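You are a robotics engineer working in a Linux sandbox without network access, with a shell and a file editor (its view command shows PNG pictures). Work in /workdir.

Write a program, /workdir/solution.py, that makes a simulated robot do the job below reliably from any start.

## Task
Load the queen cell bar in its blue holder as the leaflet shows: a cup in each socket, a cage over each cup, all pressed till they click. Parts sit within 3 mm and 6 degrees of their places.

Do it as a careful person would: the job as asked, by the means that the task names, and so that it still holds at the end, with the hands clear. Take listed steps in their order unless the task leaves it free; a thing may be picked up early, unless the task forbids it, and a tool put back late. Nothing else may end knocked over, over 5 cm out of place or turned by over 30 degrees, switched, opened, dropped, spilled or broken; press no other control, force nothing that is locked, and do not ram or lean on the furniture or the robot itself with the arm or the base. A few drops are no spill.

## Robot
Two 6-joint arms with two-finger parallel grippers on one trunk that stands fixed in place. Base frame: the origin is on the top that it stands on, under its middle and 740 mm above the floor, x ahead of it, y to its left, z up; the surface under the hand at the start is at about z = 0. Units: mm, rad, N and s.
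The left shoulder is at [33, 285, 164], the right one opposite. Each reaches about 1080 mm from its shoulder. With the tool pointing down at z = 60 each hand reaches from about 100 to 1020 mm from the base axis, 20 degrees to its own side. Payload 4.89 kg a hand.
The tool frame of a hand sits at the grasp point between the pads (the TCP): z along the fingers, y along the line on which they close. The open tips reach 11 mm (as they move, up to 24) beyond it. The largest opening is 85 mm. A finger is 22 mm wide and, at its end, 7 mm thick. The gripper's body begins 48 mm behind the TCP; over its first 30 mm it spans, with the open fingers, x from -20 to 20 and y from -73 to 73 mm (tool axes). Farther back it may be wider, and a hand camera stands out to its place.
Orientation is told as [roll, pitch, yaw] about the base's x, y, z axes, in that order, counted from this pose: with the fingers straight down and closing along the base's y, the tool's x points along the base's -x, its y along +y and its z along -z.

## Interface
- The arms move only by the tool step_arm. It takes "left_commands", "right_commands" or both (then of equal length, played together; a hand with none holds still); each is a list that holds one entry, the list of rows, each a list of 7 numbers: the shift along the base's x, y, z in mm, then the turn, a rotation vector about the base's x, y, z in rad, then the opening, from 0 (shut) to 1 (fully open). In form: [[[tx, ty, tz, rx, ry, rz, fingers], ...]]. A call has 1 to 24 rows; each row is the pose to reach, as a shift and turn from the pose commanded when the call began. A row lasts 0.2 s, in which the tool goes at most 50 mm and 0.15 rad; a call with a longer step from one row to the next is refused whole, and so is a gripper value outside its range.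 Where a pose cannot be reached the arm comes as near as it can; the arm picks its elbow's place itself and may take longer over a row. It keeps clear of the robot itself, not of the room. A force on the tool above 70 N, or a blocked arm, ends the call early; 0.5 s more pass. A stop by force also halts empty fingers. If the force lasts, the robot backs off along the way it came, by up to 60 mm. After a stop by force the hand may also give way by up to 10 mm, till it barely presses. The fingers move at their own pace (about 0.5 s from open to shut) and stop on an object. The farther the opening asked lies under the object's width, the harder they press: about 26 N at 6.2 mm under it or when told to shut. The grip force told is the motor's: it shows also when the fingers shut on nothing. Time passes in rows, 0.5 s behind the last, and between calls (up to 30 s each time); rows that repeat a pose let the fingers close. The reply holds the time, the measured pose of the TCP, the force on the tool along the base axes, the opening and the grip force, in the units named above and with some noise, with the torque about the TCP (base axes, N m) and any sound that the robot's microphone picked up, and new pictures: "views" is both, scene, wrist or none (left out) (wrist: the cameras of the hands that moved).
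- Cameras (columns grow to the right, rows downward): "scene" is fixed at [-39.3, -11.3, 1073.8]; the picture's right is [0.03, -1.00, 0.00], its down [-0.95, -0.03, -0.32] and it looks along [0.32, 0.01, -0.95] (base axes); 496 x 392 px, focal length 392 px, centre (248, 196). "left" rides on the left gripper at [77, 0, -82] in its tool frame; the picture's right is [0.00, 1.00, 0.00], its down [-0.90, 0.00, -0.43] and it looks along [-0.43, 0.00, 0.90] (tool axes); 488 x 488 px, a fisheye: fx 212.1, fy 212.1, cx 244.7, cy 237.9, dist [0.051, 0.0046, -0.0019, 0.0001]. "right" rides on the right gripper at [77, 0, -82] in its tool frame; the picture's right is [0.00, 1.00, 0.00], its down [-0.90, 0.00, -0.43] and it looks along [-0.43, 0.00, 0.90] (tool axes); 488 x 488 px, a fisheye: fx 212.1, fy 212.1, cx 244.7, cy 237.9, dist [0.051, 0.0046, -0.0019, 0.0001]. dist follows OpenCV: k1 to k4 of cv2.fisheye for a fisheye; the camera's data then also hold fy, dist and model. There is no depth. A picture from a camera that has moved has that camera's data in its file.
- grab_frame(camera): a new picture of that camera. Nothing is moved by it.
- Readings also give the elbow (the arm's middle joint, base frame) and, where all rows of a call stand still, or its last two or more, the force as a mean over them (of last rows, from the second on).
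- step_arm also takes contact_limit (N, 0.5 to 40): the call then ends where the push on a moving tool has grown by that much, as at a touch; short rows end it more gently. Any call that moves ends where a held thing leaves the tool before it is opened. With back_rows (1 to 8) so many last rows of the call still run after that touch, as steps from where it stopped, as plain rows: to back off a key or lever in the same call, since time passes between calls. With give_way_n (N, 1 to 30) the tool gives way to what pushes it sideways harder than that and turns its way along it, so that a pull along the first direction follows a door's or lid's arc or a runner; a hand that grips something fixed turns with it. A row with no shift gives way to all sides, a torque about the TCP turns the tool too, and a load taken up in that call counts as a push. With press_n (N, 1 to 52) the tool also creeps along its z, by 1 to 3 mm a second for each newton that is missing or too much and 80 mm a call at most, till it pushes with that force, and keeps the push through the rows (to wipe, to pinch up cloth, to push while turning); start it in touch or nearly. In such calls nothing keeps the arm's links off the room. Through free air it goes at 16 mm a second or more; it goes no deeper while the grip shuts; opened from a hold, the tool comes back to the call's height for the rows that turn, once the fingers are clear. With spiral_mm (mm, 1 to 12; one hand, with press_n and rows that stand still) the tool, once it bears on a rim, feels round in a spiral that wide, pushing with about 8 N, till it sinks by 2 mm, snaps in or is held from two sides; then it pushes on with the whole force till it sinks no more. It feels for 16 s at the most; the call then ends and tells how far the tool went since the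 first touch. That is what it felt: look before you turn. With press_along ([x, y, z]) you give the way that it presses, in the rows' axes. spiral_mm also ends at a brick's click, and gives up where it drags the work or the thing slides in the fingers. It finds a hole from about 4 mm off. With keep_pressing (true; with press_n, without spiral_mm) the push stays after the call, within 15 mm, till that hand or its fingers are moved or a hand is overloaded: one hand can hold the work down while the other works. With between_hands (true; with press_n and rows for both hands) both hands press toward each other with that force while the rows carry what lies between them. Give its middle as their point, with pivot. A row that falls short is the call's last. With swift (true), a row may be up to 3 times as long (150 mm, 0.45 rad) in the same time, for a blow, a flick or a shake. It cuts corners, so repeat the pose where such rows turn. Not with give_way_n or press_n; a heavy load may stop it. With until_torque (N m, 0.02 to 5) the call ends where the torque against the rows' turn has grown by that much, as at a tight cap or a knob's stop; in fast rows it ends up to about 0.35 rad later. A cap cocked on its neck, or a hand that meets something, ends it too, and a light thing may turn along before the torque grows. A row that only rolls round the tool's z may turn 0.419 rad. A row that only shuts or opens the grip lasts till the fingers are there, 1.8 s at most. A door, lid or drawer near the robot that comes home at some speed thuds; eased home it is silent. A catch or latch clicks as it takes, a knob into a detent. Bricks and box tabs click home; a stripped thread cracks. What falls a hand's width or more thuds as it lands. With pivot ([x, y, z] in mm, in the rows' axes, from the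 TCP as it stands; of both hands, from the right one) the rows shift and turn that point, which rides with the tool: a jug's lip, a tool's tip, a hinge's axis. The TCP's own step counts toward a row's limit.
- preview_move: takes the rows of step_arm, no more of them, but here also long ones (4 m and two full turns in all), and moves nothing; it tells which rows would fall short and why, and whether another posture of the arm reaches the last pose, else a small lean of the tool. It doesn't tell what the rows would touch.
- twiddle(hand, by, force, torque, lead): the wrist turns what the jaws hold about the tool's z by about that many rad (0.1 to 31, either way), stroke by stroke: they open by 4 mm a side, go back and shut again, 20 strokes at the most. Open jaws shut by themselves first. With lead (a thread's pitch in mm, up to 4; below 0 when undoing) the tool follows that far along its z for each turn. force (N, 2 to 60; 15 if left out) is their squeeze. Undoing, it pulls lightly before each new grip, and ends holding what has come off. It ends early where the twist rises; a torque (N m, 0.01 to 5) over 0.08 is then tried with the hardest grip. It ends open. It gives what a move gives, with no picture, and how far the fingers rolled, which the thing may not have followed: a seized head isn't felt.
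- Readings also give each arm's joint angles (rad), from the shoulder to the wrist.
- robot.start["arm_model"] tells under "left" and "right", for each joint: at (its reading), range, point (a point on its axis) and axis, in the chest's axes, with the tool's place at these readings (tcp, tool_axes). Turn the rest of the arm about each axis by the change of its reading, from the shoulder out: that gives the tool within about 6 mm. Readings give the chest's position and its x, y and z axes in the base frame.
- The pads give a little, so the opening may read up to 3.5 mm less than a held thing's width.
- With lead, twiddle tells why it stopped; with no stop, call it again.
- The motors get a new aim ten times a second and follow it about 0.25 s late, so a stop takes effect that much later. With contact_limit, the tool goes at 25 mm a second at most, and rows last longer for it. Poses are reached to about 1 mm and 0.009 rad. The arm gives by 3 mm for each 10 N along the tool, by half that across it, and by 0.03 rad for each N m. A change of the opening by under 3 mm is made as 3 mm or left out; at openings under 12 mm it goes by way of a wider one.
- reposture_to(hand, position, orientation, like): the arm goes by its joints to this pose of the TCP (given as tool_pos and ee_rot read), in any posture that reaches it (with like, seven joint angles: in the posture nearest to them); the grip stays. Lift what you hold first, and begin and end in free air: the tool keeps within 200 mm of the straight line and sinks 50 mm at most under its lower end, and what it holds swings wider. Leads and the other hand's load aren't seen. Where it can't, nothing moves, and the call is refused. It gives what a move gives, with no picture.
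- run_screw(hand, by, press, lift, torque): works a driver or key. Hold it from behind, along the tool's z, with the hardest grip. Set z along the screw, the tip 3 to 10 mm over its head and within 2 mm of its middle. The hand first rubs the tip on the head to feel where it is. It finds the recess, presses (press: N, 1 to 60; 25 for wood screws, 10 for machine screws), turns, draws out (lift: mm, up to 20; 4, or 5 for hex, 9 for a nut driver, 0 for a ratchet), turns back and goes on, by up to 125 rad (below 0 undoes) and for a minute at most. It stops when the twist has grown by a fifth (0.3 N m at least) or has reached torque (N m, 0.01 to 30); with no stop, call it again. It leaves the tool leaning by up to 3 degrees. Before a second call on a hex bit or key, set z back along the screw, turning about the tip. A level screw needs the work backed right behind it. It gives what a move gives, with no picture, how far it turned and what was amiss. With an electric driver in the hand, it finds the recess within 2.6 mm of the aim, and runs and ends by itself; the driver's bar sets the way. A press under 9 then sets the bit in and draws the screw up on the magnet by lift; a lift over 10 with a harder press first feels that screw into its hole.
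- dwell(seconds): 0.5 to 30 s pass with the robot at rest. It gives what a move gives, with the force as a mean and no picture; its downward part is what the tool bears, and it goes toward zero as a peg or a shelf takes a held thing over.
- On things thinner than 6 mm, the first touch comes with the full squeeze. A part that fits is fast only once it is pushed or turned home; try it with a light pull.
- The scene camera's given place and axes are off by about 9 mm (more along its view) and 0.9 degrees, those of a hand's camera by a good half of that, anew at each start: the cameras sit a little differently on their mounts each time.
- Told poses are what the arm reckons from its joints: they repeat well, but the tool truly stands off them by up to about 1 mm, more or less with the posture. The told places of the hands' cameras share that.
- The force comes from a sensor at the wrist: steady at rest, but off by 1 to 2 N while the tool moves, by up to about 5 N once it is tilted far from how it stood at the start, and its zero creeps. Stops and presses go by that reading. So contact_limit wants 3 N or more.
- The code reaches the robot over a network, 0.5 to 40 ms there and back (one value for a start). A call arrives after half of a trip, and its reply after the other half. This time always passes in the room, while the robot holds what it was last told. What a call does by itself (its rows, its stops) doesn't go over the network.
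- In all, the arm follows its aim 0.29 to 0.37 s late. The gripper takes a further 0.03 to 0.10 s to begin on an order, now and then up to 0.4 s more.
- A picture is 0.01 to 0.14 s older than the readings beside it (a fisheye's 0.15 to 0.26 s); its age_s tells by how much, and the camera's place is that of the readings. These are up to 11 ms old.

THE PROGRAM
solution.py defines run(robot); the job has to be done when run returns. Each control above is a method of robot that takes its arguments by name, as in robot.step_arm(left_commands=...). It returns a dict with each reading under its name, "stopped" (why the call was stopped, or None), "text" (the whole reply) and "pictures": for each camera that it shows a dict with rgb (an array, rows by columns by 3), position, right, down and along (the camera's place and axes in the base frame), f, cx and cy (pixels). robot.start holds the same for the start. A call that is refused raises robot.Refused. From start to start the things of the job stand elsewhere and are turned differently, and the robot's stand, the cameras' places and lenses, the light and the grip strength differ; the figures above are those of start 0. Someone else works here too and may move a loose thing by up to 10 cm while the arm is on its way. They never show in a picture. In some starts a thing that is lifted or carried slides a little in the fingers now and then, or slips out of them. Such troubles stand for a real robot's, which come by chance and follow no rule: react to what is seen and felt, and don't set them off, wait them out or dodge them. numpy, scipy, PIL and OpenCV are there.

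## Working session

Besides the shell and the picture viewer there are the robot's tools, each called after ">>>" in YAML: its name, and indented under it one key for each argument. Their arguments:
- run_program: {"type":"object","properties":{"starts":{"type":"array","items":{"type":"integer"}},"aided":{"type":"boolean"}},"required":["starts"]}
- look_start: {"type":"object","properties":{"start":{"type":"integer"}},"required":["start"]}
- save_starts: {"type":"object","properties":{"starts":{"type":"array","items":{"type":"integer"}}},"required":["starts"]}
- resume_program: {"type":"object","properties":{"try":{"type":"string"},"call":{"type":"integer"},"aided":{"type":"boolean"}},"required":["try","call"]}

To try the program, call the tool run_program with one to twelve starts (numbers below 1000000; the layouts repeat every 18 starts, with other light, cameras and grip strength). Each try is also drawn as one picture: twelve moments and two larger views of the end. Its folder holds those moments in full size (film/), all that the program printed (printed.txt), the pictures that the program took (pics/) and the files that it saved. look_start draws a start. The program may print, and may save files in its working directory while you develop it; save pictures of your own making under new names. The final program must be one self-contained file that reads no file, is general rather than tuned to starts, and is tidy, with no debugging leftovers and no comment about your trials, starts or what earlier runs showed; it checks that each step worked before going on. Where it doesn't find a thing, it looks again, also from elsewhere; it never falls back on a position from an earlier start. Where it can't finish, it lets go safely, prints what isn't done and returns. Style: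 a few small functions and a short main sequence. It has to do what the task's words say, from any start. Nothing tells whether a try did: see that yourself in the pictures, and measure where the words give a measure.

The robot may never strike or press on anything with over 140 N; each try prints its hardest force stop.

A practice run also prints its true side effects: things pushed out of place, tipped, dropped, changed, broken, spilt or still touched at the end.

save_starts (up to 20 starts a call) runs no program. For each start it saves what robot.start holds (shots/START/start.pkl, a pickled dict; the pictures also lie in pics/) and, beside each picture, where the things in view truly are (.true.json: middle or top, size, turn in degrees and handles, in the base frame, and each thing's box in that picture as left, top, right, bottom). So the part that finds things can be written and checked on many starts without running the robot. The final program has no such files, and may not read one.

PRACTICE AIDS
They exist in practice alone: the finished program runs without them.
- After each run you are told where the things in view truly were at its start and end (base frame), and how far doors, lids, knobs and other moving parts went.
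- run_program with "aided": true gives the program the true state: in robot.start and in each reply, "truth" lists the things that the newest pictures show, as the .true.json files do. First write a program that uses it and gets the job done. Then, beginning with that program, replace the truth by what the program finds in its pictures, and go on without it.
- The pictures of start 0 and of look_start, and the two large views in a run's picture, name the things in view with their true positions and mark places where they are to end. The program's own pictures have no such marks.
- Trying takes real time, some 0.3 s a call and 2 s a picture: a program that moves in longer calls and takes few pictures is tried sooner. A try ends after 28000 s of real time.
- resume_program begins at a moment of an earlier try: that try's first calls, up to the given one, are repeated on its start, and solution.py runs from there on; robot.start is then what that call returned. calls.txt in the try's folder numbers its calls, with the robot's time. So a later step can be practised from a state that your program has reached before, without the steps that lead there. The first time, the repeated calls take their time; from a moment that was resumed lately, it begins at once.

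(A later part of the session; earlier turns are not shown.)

```bash
cd /workdir && cat src/a_base.py src/b_see.py
```

```text
"""Load the queen cell bar: bar into its holder, a cup into each socket, a cage over each cup."""
import contextlib
import functools
import itertools
from dataclasses import dataclass, replace

import cv2
import numpy as np
from scipy import ndimage
from scipy.spatial.transform import Rotation

EX, EY, UP = np.eye(3)
TOOL_DOWN = np.diag([-1.0, 1.0, -1.0])
WRIST = 242.0
CAMERA_PLACE = np.array([77.0, 0.0, -82.0])
CAMERA_AXES = np.array([[0, 1, 0], [-0.9023, 0, -0.4311], [-0.4311, 0, 0.9023]]).T

# Shapes in mm. Boxes are (low corner, high corner) in their thing's frame, long side along y.
PLATE = ((-45, -150, 0), (45, 150, 12))
SUPPORTS = [((-18, y - 7.6, 12), (18, y + 7.6, 22)) for y in (-40.3, 40.3)]
POCKETS = [((-28, y - 15, 12), (28, y + 15, 35)) for y in (-115, 115)]
NEXT_STATION = ((140, 660, 0), (400, 1200, 280))
WALL = 385.0
BAR = ((-18, -120, 0), (18, 120, 12))
SOCKETS = [np.array([0.0, y, 0.0]) for y in (-90, -45, 0, 45, 90)]
RACK_SPOTS = [(-28, -50, 0), (-28, 0, 0), (-28, 50, 0), (28, -25, 0), (28, 25, 0)]
BAR_SEAT, BAR_LEAD_IN, FLANGE_TOP, SOCKET_TOP = 22.0, 13.0, 15.0, 23.0


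@dataclass(frozen=True)
class Kind:
    """A turned part, with its profile as (height, radius) from the end that goes down.

    `seat` is that end's height on the bar, and `lead_in` how far above the seat it meets what guides it.
    """
    name: str
    profile: tuple
    colour_change: float
    seat: float
    lead_in: float
    radius: float
    length: float


CUP = Kind("cup", ((0, 0), (0, 4.6), (1.5, 6), (7, 6), (7, 8.5), (23, 8.5), (25, 6.5), (25, 5.5),
                   (33, 5.5), (33, 0)), 25, 16, 7, 8.5, 33)
CAGE = Kind("cage", ((0, 0), (0, 13.6), (64, 13.6), (64, 14), (72, 14), (72, 0)), 64, 15, 34, 13.75, 72)


@dataclass(frozen=True, eq=False)
class Pose:
    pos: np.ndarray
    rot: np.ndarray

    def __call__(self, points):
        return np.asarray(points, float) @ self.rot.T + self.pos

    def __mul__(self, other):
        return Pose(self(other.pos), self.rot @ other.rot)

    def inverse(self):
        return Pose(-self.pos @ self.rot, self.rot.T)

    def shifted(self, shift):
        return Pose(self.pos + shift, self.rot)

    @property
    def axis(self):
        return self.rot[:, 2]


@dataclass(eq=False)
class Part:
    kind: Kind
    pose: Pose

    @property
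    def middle(self):
        return self.pose(UP * self.kind.length / 2)

    @property
    def spine(self):
        return self.pose(np.outer(np.linspace(0, self.kind.length, 5), UP))

    @property
    def standing(self):
        return abs(self.pose.axis[2]) > 0.9

    @property
    def heights(self):
        """Heights at which its middle may be found, the first of them on the table."""
        return (self.kind.length / 2 if self.standing else self.kind.radius) + np.array([0, 6, 12])

    @property
    def level(self):
        return abs(self.spine[:, 2] - self.kind.radius).max() < 1.2


@dataclass(eq=False)
class Bar:
    pose: Pose
    heights = (12, 23, 34, 44)

    @property
    def middle(self):
        return self.pose(UP * 12)

    @property
    def spine(self):
        return self.pose([(0, y, 12) for y in range(-110, 111, 20)])


@dataclass(eq=False)
class Block:
    """An obstacle: a rectangle with rounded corners, solid up to the height `top`."""
    pose: Pose
    half_x: float
    half_y: float
    top: float
    corner: float = 0.0


def unit(vector):
    return vector / (np.linalg.norm(vector, axis=-1, keepdims=True) + 1e-12)


def turn(vector):
    return Rotation.from_rotvec(vector).as_matrix()


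def heading(angle):
    return np.array([np.cos(angle), np.sin(angle), 0.0])


def axes_of(z, x):
    """Right-handed axes with this z, and x as near to the given one as it can be."""
    x = unit(x - z * (x @ z))
    return np.column_stack([x, np.cross(z, x), z])


def flat_pose(x, y, yaw, z=0.0):
    return Pose(np.array([x, y, z], float), turn(UP * yaw))


def part_at(kind, middle, axis):
    return Part(kind, Pose(middle - axis * kind.length / 2, axes_of(axis, UP + 1e-6 * EX)))


def gap(a, b):
    """Distance seen from above."""
    return np.linalg.norm((np.asarray(a) - b)[..., :2], axis=-1)


def over(pose, box, points):
    """Which points lie above a box that is centred on this pose."""
    return (abs(pose.inverse()(points))[..., :2] < box[1][:2]).all(-1)


def ramp(values, low, high):
    return np.clip((values - low) / (high - low), 0, 1)


# ---------------------------------------------------------------- pictures and outline fitting

class View:
    """One picture of a hand camera. `mount` is that hand's array of camera mounting errors."""

    def __init__(self, picture, tool, opening, mount):
        self.lens, self.tool, self.mount = picture, tool, mount
        rgb = picture["rgb"].astype(np.float32)
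        row, column = np.indices(rgb.shape[:2])
        side = abs(column - picture["cx"])
        between_fingers = (side < opening * 0.9 - 8) & (row < 375)
        self.clear = (np.hypot(side, row - picture["cy"]) < 232) & ((row < 268) | between_fingers)
        top, low = rgb.max(2), rgb.min(2)
        grey = self.clear & (top - low < 0.25 * top) & (top > 40) & (top < 245)
        cast = np.median(rgb[grey] / top[grey][:, None], 0) if grey.any() else np.ones(3)
        balanced = rgb * (cast.mean() / cast).astype(np.float32)
        glare = ramp(low, 215, 250)[..., None]
        self.rgb = np.minimum(balanced * (1 - glare) + rgb * glare, 255)
        self.overexposed = ramp(top, 240, 252)

    def camera(self, mount=None):
        mount = self.mount if mount is None else mount
        return self.tool * Pose(CAMERA_PLACE + mount[:3], CAMERA_AXES @ turn(mount[3:]))

    def project(self, points, mount=None):
        x, y, z = np.moveaxis(self.camera(mount).inverse()(points), -1, 0)
        radius = np.hypot(x, y) + 1e-9
        angle, lens = np.arctan2(radius, z), self.lens
        scale = angle * np.polyval([*lens["dist"][::-1], 1], angle ** 2) / radius
        return np.stack([lens["f"] * scale * x + lens["cx"], lens["fy"] * scale * y + lens["cy"]], -1)

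    def shows(self, pixels):
        return sample(self.clear.astype(np.float32), pixels) > 0.9


def sample(image, pixels):
    grid = pixels.reshape(len(pixels), -1, 2).astype(np.float32)
    values = cv2.remap(image, grid[..., 0], grid[..., 1], cv2.INTER_CUBIC)
    return values.reshape(pixels.shape[:-1] + image.shape[2:])


def box_outline(box, eye, top_only=False):
    """Points and tangents on the edges of a box that bound it as seen from the eye."""
    corners, points, tangents = np.array(box, float), [], []
    faces_eye = np.array([eye < corners[0], eye > corners[1]])
    for along, (a, b) in enumerate(((1, 2), (0, 2), (0, 1))):
        for i, j in itertools.product((0, 1), (0, 1)):
            if faces_eye[i, a] != faces_eye[j, b] and (not top_only or (b, j) == (2, 1)):
                for place in np.arange(corners[0, along] + 2.5, corners[1, along] - 2, 5):
                    points.append(np.zeros(3))
                    points[-1][[along, a, b]] = place, corners[i, a], corners[j, b]
                    tangents.append(np.eye(3)[along])
    return np.reshape(points, (-1, 3)), np.reshape(tangents, (-1, 3))


def turned_outline(profile, eye, colour_change=None):
    """Points and tangents on the visible outline of a body turned about z."""
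    profile = np.array(profile, float)
    angles = np.linspace(0, 2 * np.pi, 36, endpoint=False)
    outward = np.array([heading(a) for a in angles])
    facing = [(h1 - h0) * (outward @ eye - r0) > (r1 - r0) * (eye[2] - h0)
              for (h0, r0), (h1, r1) in zip(profile, profile[1:])]
    points, tangents = [], []
    for i, (height, radius) in enumerate(profile[1:-1]):
        seen = facing[i] | facing[i + 1] if height == colour_change else facing[i] ^ facing[i + 1]
        points += list(outward[seen] * radius + UP * height)
        tangents += list(np.cross(UP, outward[seen]))
        length = profile[i + 2, 0] - height
        if length > 3 and radius < np.hypot(*eye[:2]):
            for side in (-1, 1):
                rim = radius * heading(np.arctan2(eye[1], eye[0]) + side * np.arccos(radius / np.hypot(*eye[:2])))
                points += [rim + UP * (height + h) for h in np.arange(1, length - 0.5, 2)]
                tangents += [UP] * (len(points) - len(tangents))
    points, tangents = np.array(points), np.array(tangents)
    rays = points[:, None] + unit(eye - points)[:, None] * np.arange(1.0, 20, 1.5)[:, None]
    solid = np.interp(rays[..., 2], profile[:, 0] + np.arange(len(profile)) * 1e-6, profile[:, 1])
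    visible = (np.hypot(rays[..., 0], rays[..., 1]) > solid - 0.2).all(1)
    return points[visible], tangents[visible]


def joined(outlines):
    return tuple(np.vstack(column) for column in zip(*outlines))


def holder_outline(eye):
    return joined([box_outline(PLATE, eye, top_only=True)] + [box_outline(box, eye) for box in SUPPORTS])


def bar_outline(eye):
    flange = ((12, 0), (12, 13.5), (FLANGE_TOP, 13.5), (FLANGE_TOP, 11), (SOCKET_TOP - 1, 11), (SOCKET_TOP - 1, 0))
    outlines = [box_outline(BAR, eye, top_only=True)]
    for socket in SOCKETS:
        points, tangents = turned_outline(flange, eye - socket)
        on_wood = points[:, 2] <= FLANGE_TOP
        outlines.append((points[on_wood] + socket, tangents[on_wood]))
    return joined(outlines)


def find_edges(view, image, pose, outline, reach):
    """For each outline point in view, the strongest edge within `reach` pixels across it."""
    points, tangents = outline(pose.inverse()(view.camera().pos))
    pixels = view.project(pose(points))
    normals = unit(view.project(pose(points + 0.1 * tangents)) - pixels)[:, ::-1] * [-1, 1]
    steps = np.arange(-reach - 1.5, reach + 1.6, 0.25)
    lines = sample(image, pixels[:, None] + steps[:, None] * normals[:, None]).reshape(len(points), len(steps), -1)
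    slope = 4 * np.linalg.norm(ndimage.gaussian_filter1d(lines, 2, axis=1, order=1), axis=2)
    peak = (slope[:, 1:-1] >= slope[:, :-2]) & (slope[:, 1:-1] > slope[:, 2:]) & (abs(steps[1:-1]) <= reach)
    merit = slope[:, 1:-1] * peak * np.exp(-(steps[1:-1] / reach) ** 2)
    best, index = merit.argmax(1) + 1, np.arange(len(points))
    before, at, after = (slope[index, best + k] for k in (-1, 0, 1))
    offset = steps[best] + 0.125 * (before - after) / np.minimum(before - 2 * at + after, -1e-6)
    shown = view.shows(pixels)
    found = shown & (merit.max(1) > 0) & (at > 9)
    return points[found], (pixels + offset[:, None] * normals)[found], normals[found], shown.sum()


def fit(pose, outline, views, images, freedom, reaches=(6, 3, 2), mount=None):
    """Lay a model's outline on the pictures' edges; returns its pose and the share of the outline that matches.

    `freedom` is the expected error: shift along the base's axes (mm), turn about the thing's own (rad).
    With `mount`, the camera's mounting errors are fitted too and written into that array.
    """
    spread = np.array([*freedom, *([5, 5, 5, 0.01, 0.01, 0.01] if mount is not None else [])])
    guess = np.zeros(len(spread))

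    def moved(x):
        return Pose(pose.pos + x[:3] * spread[:3], pose.rot @ turn(x[3:6] * spread[3:6]))

    def misses(x):
        trial = None if mount is None else x[6:] * spread[6:]
        return np.concatenate([((view.project(moved(x)(points), trial) - pixels) * normals).sum(1)
                               for view, (points, pixels, normals, _) in zip(views, edges)])

    for reach in reaches:
        edges = [find_edges(view, image, moved(guess), outline, reach) for view, image in zip(views, images)]
        for _ in range(3):
            miss = misses(guess)
            slopes = np.column_stack([(misses(guess + step) - miss) * 100 for step in np.eye(len(guess)) / 100])
            weighted = slopes.T / (1 + (miss * 3 / reach) ** 2) / 2
            guess = guess - np.linalg.solve(weighted @ slopes + np.eye(len(guess)), weighted @ miss + guess)
        if mount is not None:
            mount[:] = guess[6:] * spread[6:]
    return moved(guess), (abs(misses(guess)) < 1).sum() / max(sum(edge[3] for edge in edges), 20)


def fit_thing(thing, views, shift, reaches, spin=None):
    """Fit a part or the bar, which may be off by `shift` along the base's axes and by `spin` about its own."""
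    images = [view.rgb for view in views]
    if isinstance(thing, Bar):
        pose, match = fit(thing.pose, bar_outline, views, images, (*shift, *(spin or (0.02, 0.01, 0.03))), reaches)
        return Bar(pose), match
    kind, middle = thing.kind, Pose(UP * thing.kind.length / 2, np.eye(3))
    if kind is CAGE:
        sizes = [int(750 / np.linalg.norm(view.camera().pos - thing.middle)) | 1 for view in views]
        images = [cv2.morphologyEx(image, cv2.MORPH_CLOSE, np.ones((n, n))) for image, n in zip(images, sizes)]

    def outline(eye):
        points, tangents = turned_outline(kind.profile, eye + middle.pos, kind.colour_change)
        return points - middle.pos, tangents

    pose, match = fit(thing.pose * middle, outline, views, images, (*shift, *(spin or (0.1, 0.08, 0.01))), reaches)
    return Part(kind, pose * middle.inverse()), match


# ---------------------------------------------------------------- finding things on the table

class Plan:
    """A view redrawn from above on a square grid, as maps (0 to 1) of the colours that matter."""

    def __init__(self, view, centre, half, cell, height=14.0):
        xs, ys = (centre[i] + np.arange(-half[i], half[i], cell) for i in (0, 1))
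        self.cell, self.points = cell, np.stack(np.broadcast_arrays(xs[:, None], ys[None], height), -1)
        pixels, eye = view.project(self.points), view.camera().pos
        self.slant = gap(self.points, eye) / (eye[2] - height)
        self.shown = view.shows(pixels) & (self.slant < 1.2)
        rgb = np.clip(sample(view.rgb, pixels), 1, 255)
        hue, saturation, value = np.moveaxis(cv2.cvtColor(rgb, cv2.COLOR_RGB2HSV), -1, 0)
        pale = self.shown & (saturation < 0.25)
        table = np.percentile(value[pale], 40) if pale.any() else 128
        level = cv2.medianBlur(np.where(pale, value, table).astype(np.uint8), int(95 / cell) | 1).astype(np.float32)
        coloured = self.shown * ramp(saturation, 0.3, 0.45) * ramp(value, 35, 60)
        unstained = self.shown * ramp(saturation, 0.38, 0.28) * ~((hue > 150) & (hue < 270) & (saturation > 0.15))
        self.value = value
        self.blue = self.shown * ((hue > 175) & (hue < 245)) * ramp(saturation, 0.15, 0.3)
        self.yellow = coloured * ramp(hue, 35, 41) * (hue < 75)
        self.brown = self.shown * ramp(saturation, 0.2, 0.4) * ((hue < 36) | (hue > 340)) * ramp(value, 25, 45)
        faded = sample(view.overexposed, pixels)
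        self.wood = self.shown * ramp(saturation + 0.14 * faded, 0.22, 0.34) * (hue > 10) * (hue < 38 + 80 * faded)
        self.wood *= value > 0.5 * table
        self.cream = unstained * ramp(value, level + 5, level + 10 + 0.5 * np.minimum(level, 245 - level).clip(0))
        self.paper = unstained * ramp(value, table * 1.05, min(table * 1.5, (table + 255) / 2 + 5))


def patch(cell, angle, size, inside, outside=None):
    """Filter for the mean over the `inside` boxes less that over the rest of the `outside` box.

    Boxes are (from, to, half width) along the heading `angle`.
    """
    steps = np.arange(-(size // cell), size // cell + 1) * cell
    along = steps[:, None] * np.cos(angle) + steps[None] * np.sin(angle)
    across = abs(steps[None] * np.cos(angle) - steps[:, None] * np.sin(angle))

    def cover(start, end, half):
        return ramp(np.minimum(np.minimum(along - start, end - along), half - across), -cell / 2, cell / 2)

    inner = np.max([cover(*box) for box in inside], 0)
    weights = inner / inner.sum()
    if outside:
        outer = (cover(*outside) - np.max([cover(a - 2, b + 2, half + 2) for a, b, half in inside], 0)).clip(0)
        weights -= outer / outer.sum()
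    return weights.astype(np.float32)


def respond(image, kernel):
    return cv2.filter2D(image.astype(np.float32), -1, kernel, borderType=cv2.BORDER_CONSTANT)


def likeness(kind, plan, angle):
    """How much each place looks like the middle of a part that lies with its top towards this heading."""
    if kind is CUP:
        body = respond(plan.cream, patch(plan.cell, angle, 28, [(-9, 8, 7.5), (-15, -9, 5)], (-22, 16, 15)))
        return body * (0.4 + 0.6 * respond(plan.brown, patch(plan.cell, angle, 28, [(10, 16, 4)])))
    mesh = ndimage.grey_closing(plan.yellow, int(5 / plan.cell) | 1)
    tube = respond(mesh, patch(plan.cell, angle, 50, [(-34, 27, 11)], (-44, 38, 17)))
    return tube * (0.7 + 0.3 * respond(plan.cream, patch(plan.cell, angle, 50, [(29, 36, 10)])))


def overlaps(part, other):
    """Whether the middle of a part lies where another part is, as seen from above."""
    local = abs((part.middle - other.middle) * [1, 1, 0] @ other.pose.rot)
    return np.hypot(*local[:2]) < other.kind.radius + 3 and local[2] < other.kind.length / 2 + 5


def lying_parts(view, widest=0.85):
    """The cups and cages that lie below a view."""
    eye = view.camera().pos
    half = (eye[2] - 14) * widest + 45
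    plan, parts = Plan(view, eye, (half, half), 1.5), []
    angles = np.radians(np.arange(0, 360, 10))
    for kind in (CAGE, CUP):
        scores = np.array([likeness(kind, plan, angle) for angle in angles])
        best = scores.max(0) * (plan.slant < widest)
        while best.max() > 0.4:
            cell = np.unravel_index(best.argmax(), best.shape)
            rough = part_at(kind, plan.points[cell], heading(angles[scores[:, cell[0], cell[1]].argmax()]))
            part, match = fit_thing(rough, [view], (3, 3, 3), (4, 2), (0.1, 0.05, 0.01))
            sure = match > 0.4 if kind is CAGE else match > 0.7 and match * best[cell] > 0.48
            if sure and shows_whole(view, part) and not any(overlaps(part, other) for other in parts):
                parts.append(part)
            local = abs((plan.points - rough.middle) @ rough.pose.rot)
            best[(local[..., 1] < kind.radius * 1.6) & (local[..., 2] < kind.length * 0.7)] = 0
    return parts


def standing_parts(view, widest=0.65):
    """The cups and cages that stand on one of their ends below a view."""
    eye, parts = view.camera().pos, []
    for kind in (CAGE, CUP):
        half, side = (eye[2] - kind.length) * widest + 30, 0.8 * kind.radius
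        plan = Plan(view, eye, (half, half), 1.5, kind.length - 5)
        disc = patch(plan.cell, 0, 25, [(-side, side, side)], (-side - 9, side + 9, side + 9))
        score = respond(np.max([plan.cream, plan.yellow, plan.brown], 0), disc) * (plan.slant < widest)
        for top in plan.points[(score > 0.86) & (score == ndimage.maximum_filter(score, 15))]:
            guesses = [part_at(kind, np.array([*top[:2], kind.length / 2]), UP * way) for way in (1, -1)]
            fits = [fit_thing(guess, [view], (3, 3, 1), (4, 2), (1e-3, 1e-3, 1e-3)) for guess in guesses]
            parts += [part for part, match in fits if match > 0.55][:1]
    return parts


def slant(view, point):
    eye = view.camera().pos
    return gap(point, eye) / (eye[2] - point[2])


def shows_whole(view, thing):
    return view.shows(view.project(thing.spine[[0, -1]] if isinstance(thing, Part) else thing.spine[4:-4])).all()


def best_views(thing, views):
    return sorted((view for view in views if shows_whole(view, thing)), key=lambda view: slant(view, thing.middle))[:3]


def lowered(thing, view, height):
    """The thing moved along the line of sight until its middle is at this height."""
    sight = thing.middle - view.camera().pos
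    return replace(thing, pose=thing.pose.shifted(sight * (height - thing.middle[2]) / sight[2]))


def located(thing, views):
    """The thing fitted in the views that see it best, and how well it matches.

    It may lie higher than the table, and a part's ends or the bar's sockets may have been mistaken for each other.
    """
    def best_fit(guesses, *known):
        fits = [fit_thing(guess, views, (3, 3, 1.5), (5, 3, 2)) for guess in guesses]
        return max([*known, *fits], key=lambda found: found[1] - found[0].middle[2] / 400)

    views = best_views(thing, views)
    if not views:
        return thing, 0.0
    thing, match = best_fit([lowered(thing, views[0], height) for height in thing.heights])
    if isinstance(thing, Bar):
        others = [Bar(thing.pose * Pose(socket, turn(EX * tilt))) for socket in SOCKETS for tilt in (-0.05, 0, 0.05)]
        others += [Bar(thing.pose * Pose(UP * rise, turn(EY * roll))) for roll in (-0.35, 0.35) for rise in (0, 5)]
    else:
        axis = thing.pose.axis
        others = [part_at(thing.kind, thing.middle + axis * slide, axis * way)
                  for slide, way in ((-7, 1), (7, 1), (0, -1), (-8, -1))]
    return best_fit(others, (thing, match))


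def levelled(part, views):
    """The part fitted as lying flat, or standing straight, on the table."""
    views = best_views(part, views) or views[:1]
    axis = unit(part.pose.axis * (UP if part.standing else [1, 1, 0]))
    flat = part_at(part.kind, lowered(part, views[0], part.heights[0]).middle, axis)
    return fit_thing(flat, views, (2, 2, 0.01), (3, 2), (0.05, 1e-4, 1e-4))[0]


class Mosaic:
    """The colour maps of several views, each place taken from the view that looks most steeply down on it."""

    def __init__(self, views, height=12.0):
        plans = [Plan(view, (330, 50), (330, 650), 2.0, height) for view in views]
        slants = np.array([np.where(plan.shown, plan.slant, 9) for plan in plans])
        self.cell, self.points, choice = 2.0, plans[0].points, slants.argmin(0)[None]
        for name in ("blue", "wood", "cream", "paper", "value", "shown"):
            setattr(self, name, np.take_along_axis(np.array([getattr(plan, name) for plan in plans]), choice, 0)[0])

    def rectangles(self, mask, closing, opening):
        """The connected patches of a mask as (pose, width, length), largest first."""
        mask = mask.astype(np.uint8)
        for operation, size in ((cv2.MORPH_CLOSE, closing), (cv2.MORPH_OPEN, opening)):
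            disc = cv2.getStructuringElement(cv2.MORPH_ELLIPSE, (int(size / self.cell) | 1,) * 2)
            mask = cv2.morphologyEx(mask, operation, disc)
        labels, count = ndimage.label(mask)
        found = []
        for label in range(1, count + 1):
            (x, y), (a, b), angle = cv2.minAreaRect(self.points[labels == label][:, :2].astype(np.float32))
            yaw = (angle + (90 if a > b else 0) + 90) % 180 - 90
            found.append((flat_pose(x, y, np.radians(yaw)), min(a, b) + self.cell, max(a, b) + self.cell))
        return sorted(found, key=lambda item: -item[1] * item[2])

    def best_match(self, score, angles):
        scores = np.array([score(angle) for angle in angles])
        index, row, column = np.unravel_index(scores.argmax(), scores.shape)
        return flat_pose(*self.points[row, column, :2], angles[index]), scores.max()


def find_holder(mosaic):
    for pose, width, length in mosaic.rectangles(mosaic.blue > 0.5, 40, 30):
        if abs(width - 90) < 25 and abs(length - 300) < 35:
            return pose
    return None


def find_bar(views, known=None):
    """The bar is a cream strip with five dark sockets in a row; it lies on the table or on the holder."""
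    def search(height):
        def score(angle):
            wood = [(y - 7, y + 7, 15) for y in (-112, -67.5, -22.5, 22.5, 67.5, 112)]
            sockets = patch(mosaic.cell, angle + np.pi / 2, 136, [(s[1] - 10, s[1] + 10, 10) for s in SOCKETS])
            around = patch(mosaic.cell, angle + np.pi / 2, 136, [(-120, 120, 18)], (-134, 134, 28))
            return respond(mosaic.cream, patch(mosaic.cell, angle + np.pi / 2, 136, wood) - sockets + around)

        mosaic = Mosaic(views, height)
        pose, _ = mosaic.best_match(score, np.radians(np.arange(-90, 90, 3)))
        return located(Bar(pose.shifted(UP * (height - 12))), views)

    bar, match = located(known, views) if known else (None, 0.0)
    for height in (12, 40, 26):
        if match < 0.88:
            bar, match = max((bar, match), search(height), key=lambda found: found[1])
    log("bar", bar.pose.pos, bar.pose.rot[:, 1], match)
    if bar.spine[:, 2].max() < 16 and bar.pose.axis[2] > 0.98:
        bar = Bar(Pose(bar.pose.pos * [1, 1, 0], axes_of(UP, bar.pose.rot[:, 0])))
    return bar if match > 0.55 else None


def find_leaflet(mosaic):
    """The middle of the leaflet's lower edge; the sheet rises along this pose's x."""
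    def score(angle):
        return respond(mosaic.paper, patch(mosaic.cell, angle, 216, [(0, 12, 210)], (-14, 12, 214)))

    pose, match = mosaic.best_match(score, np.radians(np.arange(-45, 46, 1.5)))
    return pose if match > 0.5 else None


def find_woodwork(mosaic, holder, bar, parts):
    """The racks and other wooden things that stand about, as blocks."""
    blocks, wood = [], mosaic.wood * ~over(holder, PLATE, mosaic.points) * ~over(bar.pose, BAR, mosaic.points)
    while True:
        pose, match = mosaic.best_match(
            lambda angle: respond(wood, patch(mosaic.cell, angle, 104, [(-55, 55, 75)], (-65, 65, 85))),
            np.radians(np.arange(-90, 90, 2)))
        if match < 0.6:
            break
        blocks += rack_blocks(mosaic, pose)
        wood = wood * (abs(pose.inverse()(mosaic.points))[..., :2] > [65, 85]).any(-1)
    for part in parts:
        wood = wood * (gap(mosaic.points, part.middle) > part.kind.length / 2)
    others = [found for found in mosaic.rectangles(wood > 0.5, 30, 36) if found[2] > 90]
    return blocks + [Block(pose, width / 2 + 5, length / 2 + 25, 45) for pose, width, length in others]


def rack_blocks(mosaic, pose):
    """A rack is a thick board with five dark holes, or a thin one with five pegs, in rows of three and two."""
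    def around(spots, radius):
        return [mosaic.value[gap(mosaic.points, spot) < radius] for spot in spots]

    layouts = [pose(np.array(RACK_SPOTS) * [flip, 1, 1]) for flip in (1, -1)]
    spots = max(layouts, key=lambda spots: np.median([np.std(values) for values in around(spots, 15)]))
    shades = [np.percentile(near, 30) / np.median(far) for near, far in zip(around(spots, 6), around(spots, 17))]
    if np.median(shades) < 0.75:
        return [Block(pose, 55, 75, 20)]
    return [Block(pose, 55, 75, 10)] + [Block(flat_pose(*spot[:2], 0), 11, 11, 22, 11) for spot in spots]
```

```bash
cd /workdir && cat src/c_move.py src/d_plan.py
```

```text
# ---------------------------------------------------------------- the hands

class Setback(Exception):
    """A step did not go as planned."""


class Lost(Setback):
    """Things are no longer where they were last seen."""


def finger_depth(opening):
    """How far the fingertips reach beyond the TCP."""
    return np.sqrt(57.5 ** 2 - (opening / 2 - 5.5) ** 2) - 33


@functools.lru_cache(None)
def hand_shape(opening):
    """Balls (x, y, z, radius) in the tool frame that cover the fingers, the gripper and the camera."""
    half, tip = opening / 2, finger_depth(opening)
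    finger = [(x, half + y, tip, 0) for x in (-11, -5.5, 0, 5.5, 11) for y in (0, 7)]
    finger += [(x * side, half + y, tip - back, 0) for x, y in ((11, 0), (11, 7), (7, 14)) for side in (-1, 1)
               for back in (7, 14, 21, 28)]
    finger += [(x, half + y, tip - back, 7) for x, y, back in
               ((-7, 8, 35), (7, 8, 35), (-13, 7, 44), (13, 7, 44), (-7, 25, 50), (7, 25, 50), (0, 17, 43))]
    finger += [(0, half / 2 + 40, tip / 2 - 62, 12), (0, 58 + half / 8, -72, 13), (-12, 20, -60, 12), (12, 20, -60, 12)]
    body = [(0, 0, -98, 42), (0, 0, -140, 42), (0, 0, -190, 48), (0, 0, -WRIST, 70)]
    cameras = [(81, 0, -97, 28), (-40, 0, -96, 23), (-40, 0, -110, 23)]
    return np.vstack([finger, np.array(finger) * [1, -1, 1, 1], body, cameras])


def angle_between(a, b):
    return Rotation.from_matrix(a.rot @ b.rot.T).magnitude()


def distance(a, b):
    """How far two poses lie apart, a turn counting like the shift of a point 150 mm away."""
    return np.linalg.norm(a.pos - b.pos) + 150 * angle_between(a, b)


def subdivided(waypoints, shift=45.0, spin=0.11):
    """Poses along the waypoints, after the first, no farther apart than `shift` and `spin`."""
    poses = []
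    for a, b in zip(waypoints, waypoints[1:]):
        vector = Rotation.from_matrix(b.rot @ a.rot.T).as_rotvec()
        count = int(max(np.linalg.norm(b.pos - a.pos) / shift, np.linalg.norm(vector) / spin)) + 1
        poses += [Pose(a.pos + (b.pos - a.pos) * t, turn(vector * t) @ a.rot) for t in np.arange(1, count + 1) / count]
    return poses


def at_height(pose, height):
    return pose.shifted(UP * (height - pose.pos[2]))


class Arm:
    def __init__(self, robot, side):
        self.robot, self.side, self.sign = robot, side, 1 if side == "left" else -1
        self.base = np.array([60.0, 420.0 * self.sign, 0.0])
        self.rest = Pose(np.array([450.0, 480.0 * self.sign, 330.0]), TOOL_DOWN)
        self.wall = np.inf
        self.mount, self.opening, self.clicked, self.task = np.zeros(6), 85.0, False, None
        self.read(robot.start)

    def read(self, reply):
        rot = Rotation.from_euler("xyz", reply[self.side + "_ee_rot"]).as_matrix() @ TOOL_DOWN
        self.pose = Pose(np.array(reply[self.side + "_tool_pos"], float), rot)
        self.width = reply[self.side + "_grip_width"]
        self.clicked |= any(sound in reply["text"] for sound in ("snap", "click"))

    def wrist_axes(self, pose):
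        """The axes of the fourth and the fifth joint when the tool has this place and direction."""
        x, y, _ = pose(-WRIST * UP) - self.base
        azimuth = np.arctan2(y, x) + self.sign * np.arcsin(min(1, 134 / np.hypot(x, y)))
        fourth = heading(azimuth + self.sign * np.pi / 2)
        return fourth, unit(self.sign * np.cross(pose.axis, fourth))

    def twist(self, pose):
        """The angle of the last joint."""
        x, y, _ = self.wrist_axes(pose)[1] @ pose.rot
        return np.arctan2(y, -x)

    def slack(self, pose):
        """Roughly how many mm a pose lies within the reach of this arm; negative outside it."""
        wrist = pose(-WRIST * UP)
        own, other = gap(wrist, self.base), gap(wrist, self.base * [1, -1, 1])
        sideways = abs(self.wrist_axes(pose)[0] @ pose.axis)
        fingers = gap(pose([(x, y, 11) for x in (-11, 11) for y in (-50, 50)]), self.base).min()
        return min(own - 260, other - 270, 800 - own, 3 * (fingers - 84),
                   100 * (2.95 - abs(self.twist(pose))), 300 * (0.88 - sideways))

    def shape(self, pose, openings, load=()):
        """Balls in the base frame that cover hand, wrist and load."""
        balls = np.vstack([*(hand_shape(round(opening)) for opening in openings), *load])
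        fourth, fifth = self.wrist_axes(pose)
        knuckle = pose(-WRIST * UP) - 100 * fifth
        return np.vstack([np.column_stack([pose(balls[:, :3]), balls[:, 3]]),
                          [*knuckle, 80], [*(knuckle + 127 * fourth), 95]])

    def side_room(self, balls):
        """The room between these balls and the wall, the camera's pole and the other arm's shoulder."""
        poles = ((np.array([-40, 0, 0]), 12), (np.array([126, -300 * self.sign, 0]), 70))
        rooms = [self.wall - balls[:, 0]] + [gap(balls[:, :3], place) - radius for place, radius in poles]
        return (np.array(rooms) - balls[:, 3]).min(1)

    def swing(self, start, goal):
        """Waypoints that take the wrist round the arm's base and keep the last joint within its range."""
        def state(pose):
            x, y, _ = pose(-WRIST * UP) - self.base
            return np.array([np.hypot(x, y), np.arctan2(y, x), pose.pos[2], self.twist(pose), *pose.axis])

        count = int(max(np.linalg.norm(goal.pos - start.pos) / 80, abs(state(goal) - state(start))[3:].max() / 0.4))
        waypoints = []
        for radius, azimuth, height, twist, *axis in np.linspace(state(start), state(goal), count + 2)[1:-1]:
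            axis = unit(np.array(axis))
            pose = at_height(Pose(self.base + radius * heading(azimuth) + WRIST * axis, axes_of(axis, EX)), height)
            waypoints.append(Pose(pose.pos, pose.rot @ turn(UP * (twist - self.twist(pose)))))
        return waypoints + [goal]

    def commands(self, poses):
        rows, spin = [], np.zeros(3)
        for pose in poses:
            short = Rotation.from_matrix(pose.rot @ self.pose.rot.T).as_rotvec()
            spin = min(short, short - 2 * np.pi * unit(short), key=lambda vector: np.linalg.norm(vector - spin))
            rows.append([*map(float, pose.pos - self.pose.pos), *map(float, spin), float(self.opening) / 85])
        return {self.side + "_commands": [rows]}

    def can_follow(self, waypoints):
        if any(self.side_room(self.shape(pose, (self.opening,)))[0] < -3 for pose in waypoints):
            return False
        picks = np.unique(np.linspace(0, len(waypoints) - 1, 24).round().astype(int))
        try:
            reply = self.robot.preview_move(**self.commands([waypoints[i] for i in picks]))
        except self.robot.Refused:
            return False
        return "every row is in reach" in reply["text"]

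    def step(self, poses, **options):
        """One call of the robot; returns why it was stopped, if it was."""
        try:
            reply = self.robot.step_arm(**self.commands(poses), **options)
        except self.robot.Refused as refusal:
            raise Setback(str(refusal)) from refusal
        self.read(reply)
        if self.task and (self.width < self.task.grasp.width - 5 or "left the tool" in reply["text"]):
            self.task = None
            raise Lost("the thing slipped out of the fingers")
        return reply["stopped"]

    def move(self, *waypoints, pace=45.0):
        """Go through free air; if that fails, go back a little along the way."""
        poses = [self.pose] + subdivided([self.pose, *waypoints], pace)
        for first in range(1, len(poses), 20):
            chunk = poses[first:first + 20]
            stopped = self.step(chunk)
            if stopped or distance(self.pose, chunk[-1]) > 16:
                reached = np.argmin([distance(self.pose, pose) for pose in poses[:first + 20]])
                self.step(subdivided([self.pose, *poses[reached::-1][:4]], 20.0)[:24])
                raise Setback(f"the {self.side} arm did not get there: {stopped or 'out of reach'}")

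    def settle(self, goal, point, tolerance=0.7):
        """Bring a point of the tool frame closely to where it lies when the tool is at the goal."""
        for _ in range(2):
            if np.linalg.norm(self.pose(point) - goal(point)) > tolerance:
                self.step([Pose(goal(point) - self.pose.rot @ point, self.pose.rot)] * 2)

    def lower(self, depth, force=5.0, pace=1.0, way=-UP):
        """Go down in a straight line until something is touched; tells whether that happened."""
        poses = subdivided([self.pose, self.pose.shifted(way * depth)], pace)
        return any(self.step(poses[first:first + 24], contact_limit=force) for first in range(0, len(poses), 24))

    def push(self, force):
        """Push straight down with this force and ease off again."""
        self.step([self.pose] * 8, press_n=force)
        self.step(subdivided([self.pose, self.pose.shifted(UP * (force / 3 + 3))], 8.0))

    def feel_round(self):
        """Feel in a spiral for the hole on whose rim the held thing has landed."""
        self.step([self.pose] * 3, press_n=9, spiral_mm=5, press_along=[0, 0, -1])

    def grip(self, opening):
        self.opening = np.clip(opening, 0, 85)
        self.step([self.pose] * 3)

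    def look(self):
        self.step([self.pose])
        picture = self.robot.grab_frame(camera=self.side)["pictures"][self.side]
        return View(picture, self.pose, self.width, self.mount)


# ---------------------------------------------------------------- what stands where, and how to get at it

class Obstacles:
    def __init__(self, blocks):
        self.places = np.array([block.pose.pos for block in blocks])
        self.axes = np.array([block.pose.rot for block in blocks])
        self.sizes = np.array([(block.half_x, block.half_y, block.top, block.corner) for block in blocks], float)

    def clearance(self, balls):
        """The least room round these balls; heights are known best, so room above a block counts threefold."""
        local = (balls[:, :3] - self.places[:, None]) @ self.axes
        half_x, half_y, top, corner = self.sizes.T[..., None]
        x, y = abs(local[..., 0]) - half_x + corner, abs(local[..., 1]) - half_y + corner
        beside = np.hypot(x.clip(0), y.clip(0)) + np.maximum(x, y).clip(None, 0) - corner - balls[:, 3]
        return np.maximum(beside, 3 * (local[..., 2] - top - balls[:, 3])).min()


def box_block(pose, box):
    low, high = np.array(box, float)
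    return Block(Pose(pose((low + high) / 2 * [1, 1, 0]), pose.rot), *(high - low)[:2] / 2, high[2])


def post(pose, radius, top):
    return Block(pose, radius, radius, top, radius)


def blocks_of(thing):
    pose = thing.pose
    if isinstance(thing, Bar):
        return [box_block(pose, BAR)] + [post(Pose(pose(socket), pose.rot), 11, SOCKET_TOP - 3) for socket in SOCKETS]
    radius, half = thing.kind.radius, thing.kind.length / 2
    if thing.standing:
        return [post(Pose(thing.middle, np.eye(3)), radius, half)]
    return [Block(Pose(thing.middle, pose.rot[:, [1, 2, 0]]), radius, half, radius, 2)]


def leaflet_block(edge):
    """The leaflet's slope, taken steeper than it is so that the margin grows with the height."""
    return Block(edge * Pose(np.array([48.0, 0, 133]), turn(-EY * np.radians(70))), 165, 220, 4)


@dataclass(eq=False)
class Grasp:
    """The tool's pose in the frame of the thing that it takes; `cost` counts against it like lacking room."""
    tool: Pose
    width: float
    opening: float
    cost: float = 0.0


def pinch(toward, across, width, corner):
    """The tool pointing `toward`, closing along `across`, with the lowest corner of its pads at `corner`."""
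    rot = np.column_stack([np.cross(across, toward), across, toward])
    return Pose(corner - rot @ [11 * np.sign(round(rot[0, 0] * -1, 3)), 0, finger_depth(width)], rot)


def slanted(pitch, roll=0.0):
    """Both ways round, the directions (toward, across) of a tool that leans from a thing's x towards its z."""
    rot = turn(UP * np.radians(roll)) @ turn(-EY * np.radians(pitch))
    return [(rot @ -EX, rot @ EY * way) for way in (1, -1)]


@functools.lru_cache(None)
def setting_grasps(kind):
    """Grasps that lean towards a lying part's top, so that it can be turned upright and set in its socket."""
    width = 2 * kind.radius
    grasps = []
    for pitch, margin in itertools.product((40, 32, 48, 55, 25), (7, 4)):
        heights = (6 + 22 * np.cos(np.radians(pitch)),) if kind is CUP else (46, 56, 36)
        for (way, (toward, across)), (rank, height) in itertools.product(enumerate(slanted(pitch)), enumerate(heights)):
            corner = np.array([-7 if kind is CUP else -10, 0, height])
            grasps.append(Grasp(pinch(toward, across, width, corner), width, width + 2 * margin,
                                abs(pitch - 40) / 20 + way / 2 + rank / 4))
    return grasps


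@functools.lru_cache(None)
def shifting_grasps(kind):
    """All manner of grasps that will do for moving a lying part to another place."""
    width, middle, grasps = 2 * kind.radius, kind.length / 2, []
    depths = (7, 4.5, 2.5) if kind is CUP else (10, 6, 3)
    places = (16, 11, 21) if kind is CUP else (36, 24, 48, 14, 58)
    pitches = (0, 22, -22, 42, -42, 55, -55)
    for pitch, roll, depth, place, margin in itertools.product(pitches, (0, 20, -20), depths, places, (7, 3.5)):
        cost = abs(pitch) / 40 + abs(roll) / 12 + (depths[0] - depth) / 3 + abs(place - places[0]) / 12
        corner = turn(UP * np.radians(roll)) @ [-depth, 0, place]
        grasps += [Grasp(pinch(*way, width, corner), width, width + 2 * margin, cost) for way in slanted(pitch, roll)]
    for lean, depth, aside, way in itertools.product(pitches, depths[:2], (0, 6, -6), (1, -1)):
        toward = turn(UP * np.radians(lean)) @ -EX
        rot = axes_of(toward, np.cross(UP * way, toward))
        tool = Pose(UP * middle + rot @ [aside, 0, depth - finger_depth(kind.length)], rot)
        cost = (2.5 if kind is CUP else 1) + abs(lean) / 40 + (depths[0] - depth + abs(aside) / 2) / 3
        grasps.append(Grasp(tool, kind.length, kind.length + 13, cost))
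    return grasps


def bar_grasps():
    """Grasps across the bar's width, in a frame that lies on the bar like that of a lying part."""
    to_bar = Pose(np.zeros(3), np.array([[0, -1, 0], [0, 0, -1], [1, 0, 0]], float))
    grasps = []
    pitches, places = (0, 15, -15, 30, -30, 45, -45), range(-60, 61, 15)
    for pitch, place, margin, height in itertools.product(pitches, places, (9, 5), (2, 5.5)):
        cost = abs(pitch) / 15 + abs(place) / 25 + (height - 2) / 2
        corner = np.array([height, 0, place])
        grasps += [Grasp(to_bar * pinch(*way, 36, corner), 36, 36 + 2 * margin, cost) for way in slanted(pitch)]
    return grasps


@dataclass(eq=False)
class Move:
    """A way to take a thing from where it lies to a goal."""
    merit: float
    arm: Arm
    thing: object
    grasp: Grasp
    goal: Pose

    @property
    def foot(self):
        """The held thing's origin in the tool frame."""
        return self.grasp.tool.inverse().pos

    @property
    def load(self):
        """Balls in the tool frame that cover the held thing."""
        held = replace(self.thing, pose=self.grasp.tool.inverse())
        radius = 22 if isinstance(held, Bar) else held.kind.radius
        return [(*point + 0.6 * radius * unit(held.middle - point), radius) for point in held.spine]


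def alike(a, b):
    return abs(a.pos - b.pos).max() < 8 and (a.rot * b.rot).sum() > 2.9


def room(arm, obstacles, tool, openings, enough=6.0):
    slack = arm.slack(tool)
    if slack > 0:
        balls = arm.shape(tool, openings)
        slack = min(slack, *arm.side_room(balls))
    if slack <= 0:
        return -99.0
    return min(obstacles.clearance(balls), 3 * (balls[:, 2] - balls[:, 3]).min(), enough) + min(slack, 80) / 80 - 1


def moves(bench, arm, thing, grasps, goals, least):
    """The better moves that leave at least so much room at both ends; grasps that were tried before count less."""
    obstacles, picks, found = bench.obstacles(thing), [], []
    for grasp in grasps:
        tool = thing.pose * grasp.tool
        space = room(arm, obstacles, tool, (grasp.opening, grasp.width))
        if space > least:
            space -= 4.5 * sum(alike(tool, old) for old in bench.tried)
        if space > least:
            picks.append((space - grasp.cost, grasp))
    for merit, grasp in sorted(picks, key=lambda pick: -pick[0])[:12]:
        places = [(room(arm, obstacles, goal * grasp.tool, (grasp.width + 8, grasp.width)), goal) for goal in goals]
        found += [Move(merit + space, arm, thing, grasp, goal)
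                  for space, goal in sorted(places, key=lambda place: -place[0])[:3] if space > least]
    return found


def drawn_back(arm, pose):
    """The pose itself or, if it lies under the arm's shoulder, the same drawn back along the fingers."""
    return pose.shifted(-60 * pose.axis) if gap(pose.pos, arm.base) < 135 else pose


def route(arm, obstacles, start, goal, load=()):
    """Waypoints straight up, across and straight down to the goal. A load is carried no higher than need be."""
    def clear_height(a, b):
        poses = [a] + subdivided([a, b], 25.0)
        balls = np.vstack([arm.shape(at_height(pose, 0), (arm.opening,), load) for pose in poses])
        height = max(30 - (balls[:, 2] - balls[:, 3]).min(), *((0,) if load else (80, start.pos[2], goal.pos[2])))
        while height < 340 and obstacles.clearance(balls + [0, 0, height - 6, 0]) < 15:
            height += 8
        return height

    start, goal, end = drawn_back(arm, start), drawn_back(arm, goal), goal
    way = [start, *subdivided([start, *arm.swing(start, goal)], 44.0, 0.21)]
    heights = [start.pos[2], *(clear_height(a, b) for a, b in zip(way, way[1:])), goal.pos[2]]
    heights = np.minimum(np.maximum.accumulate(heights)[1:], np.maximum.accumulate(heights[::-1])[:0:-1])
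    across = [at_height(pose, height) for pose, height in zip(way, heights)]
    return [start, across[0], *across, across[-1], goal, end]
```

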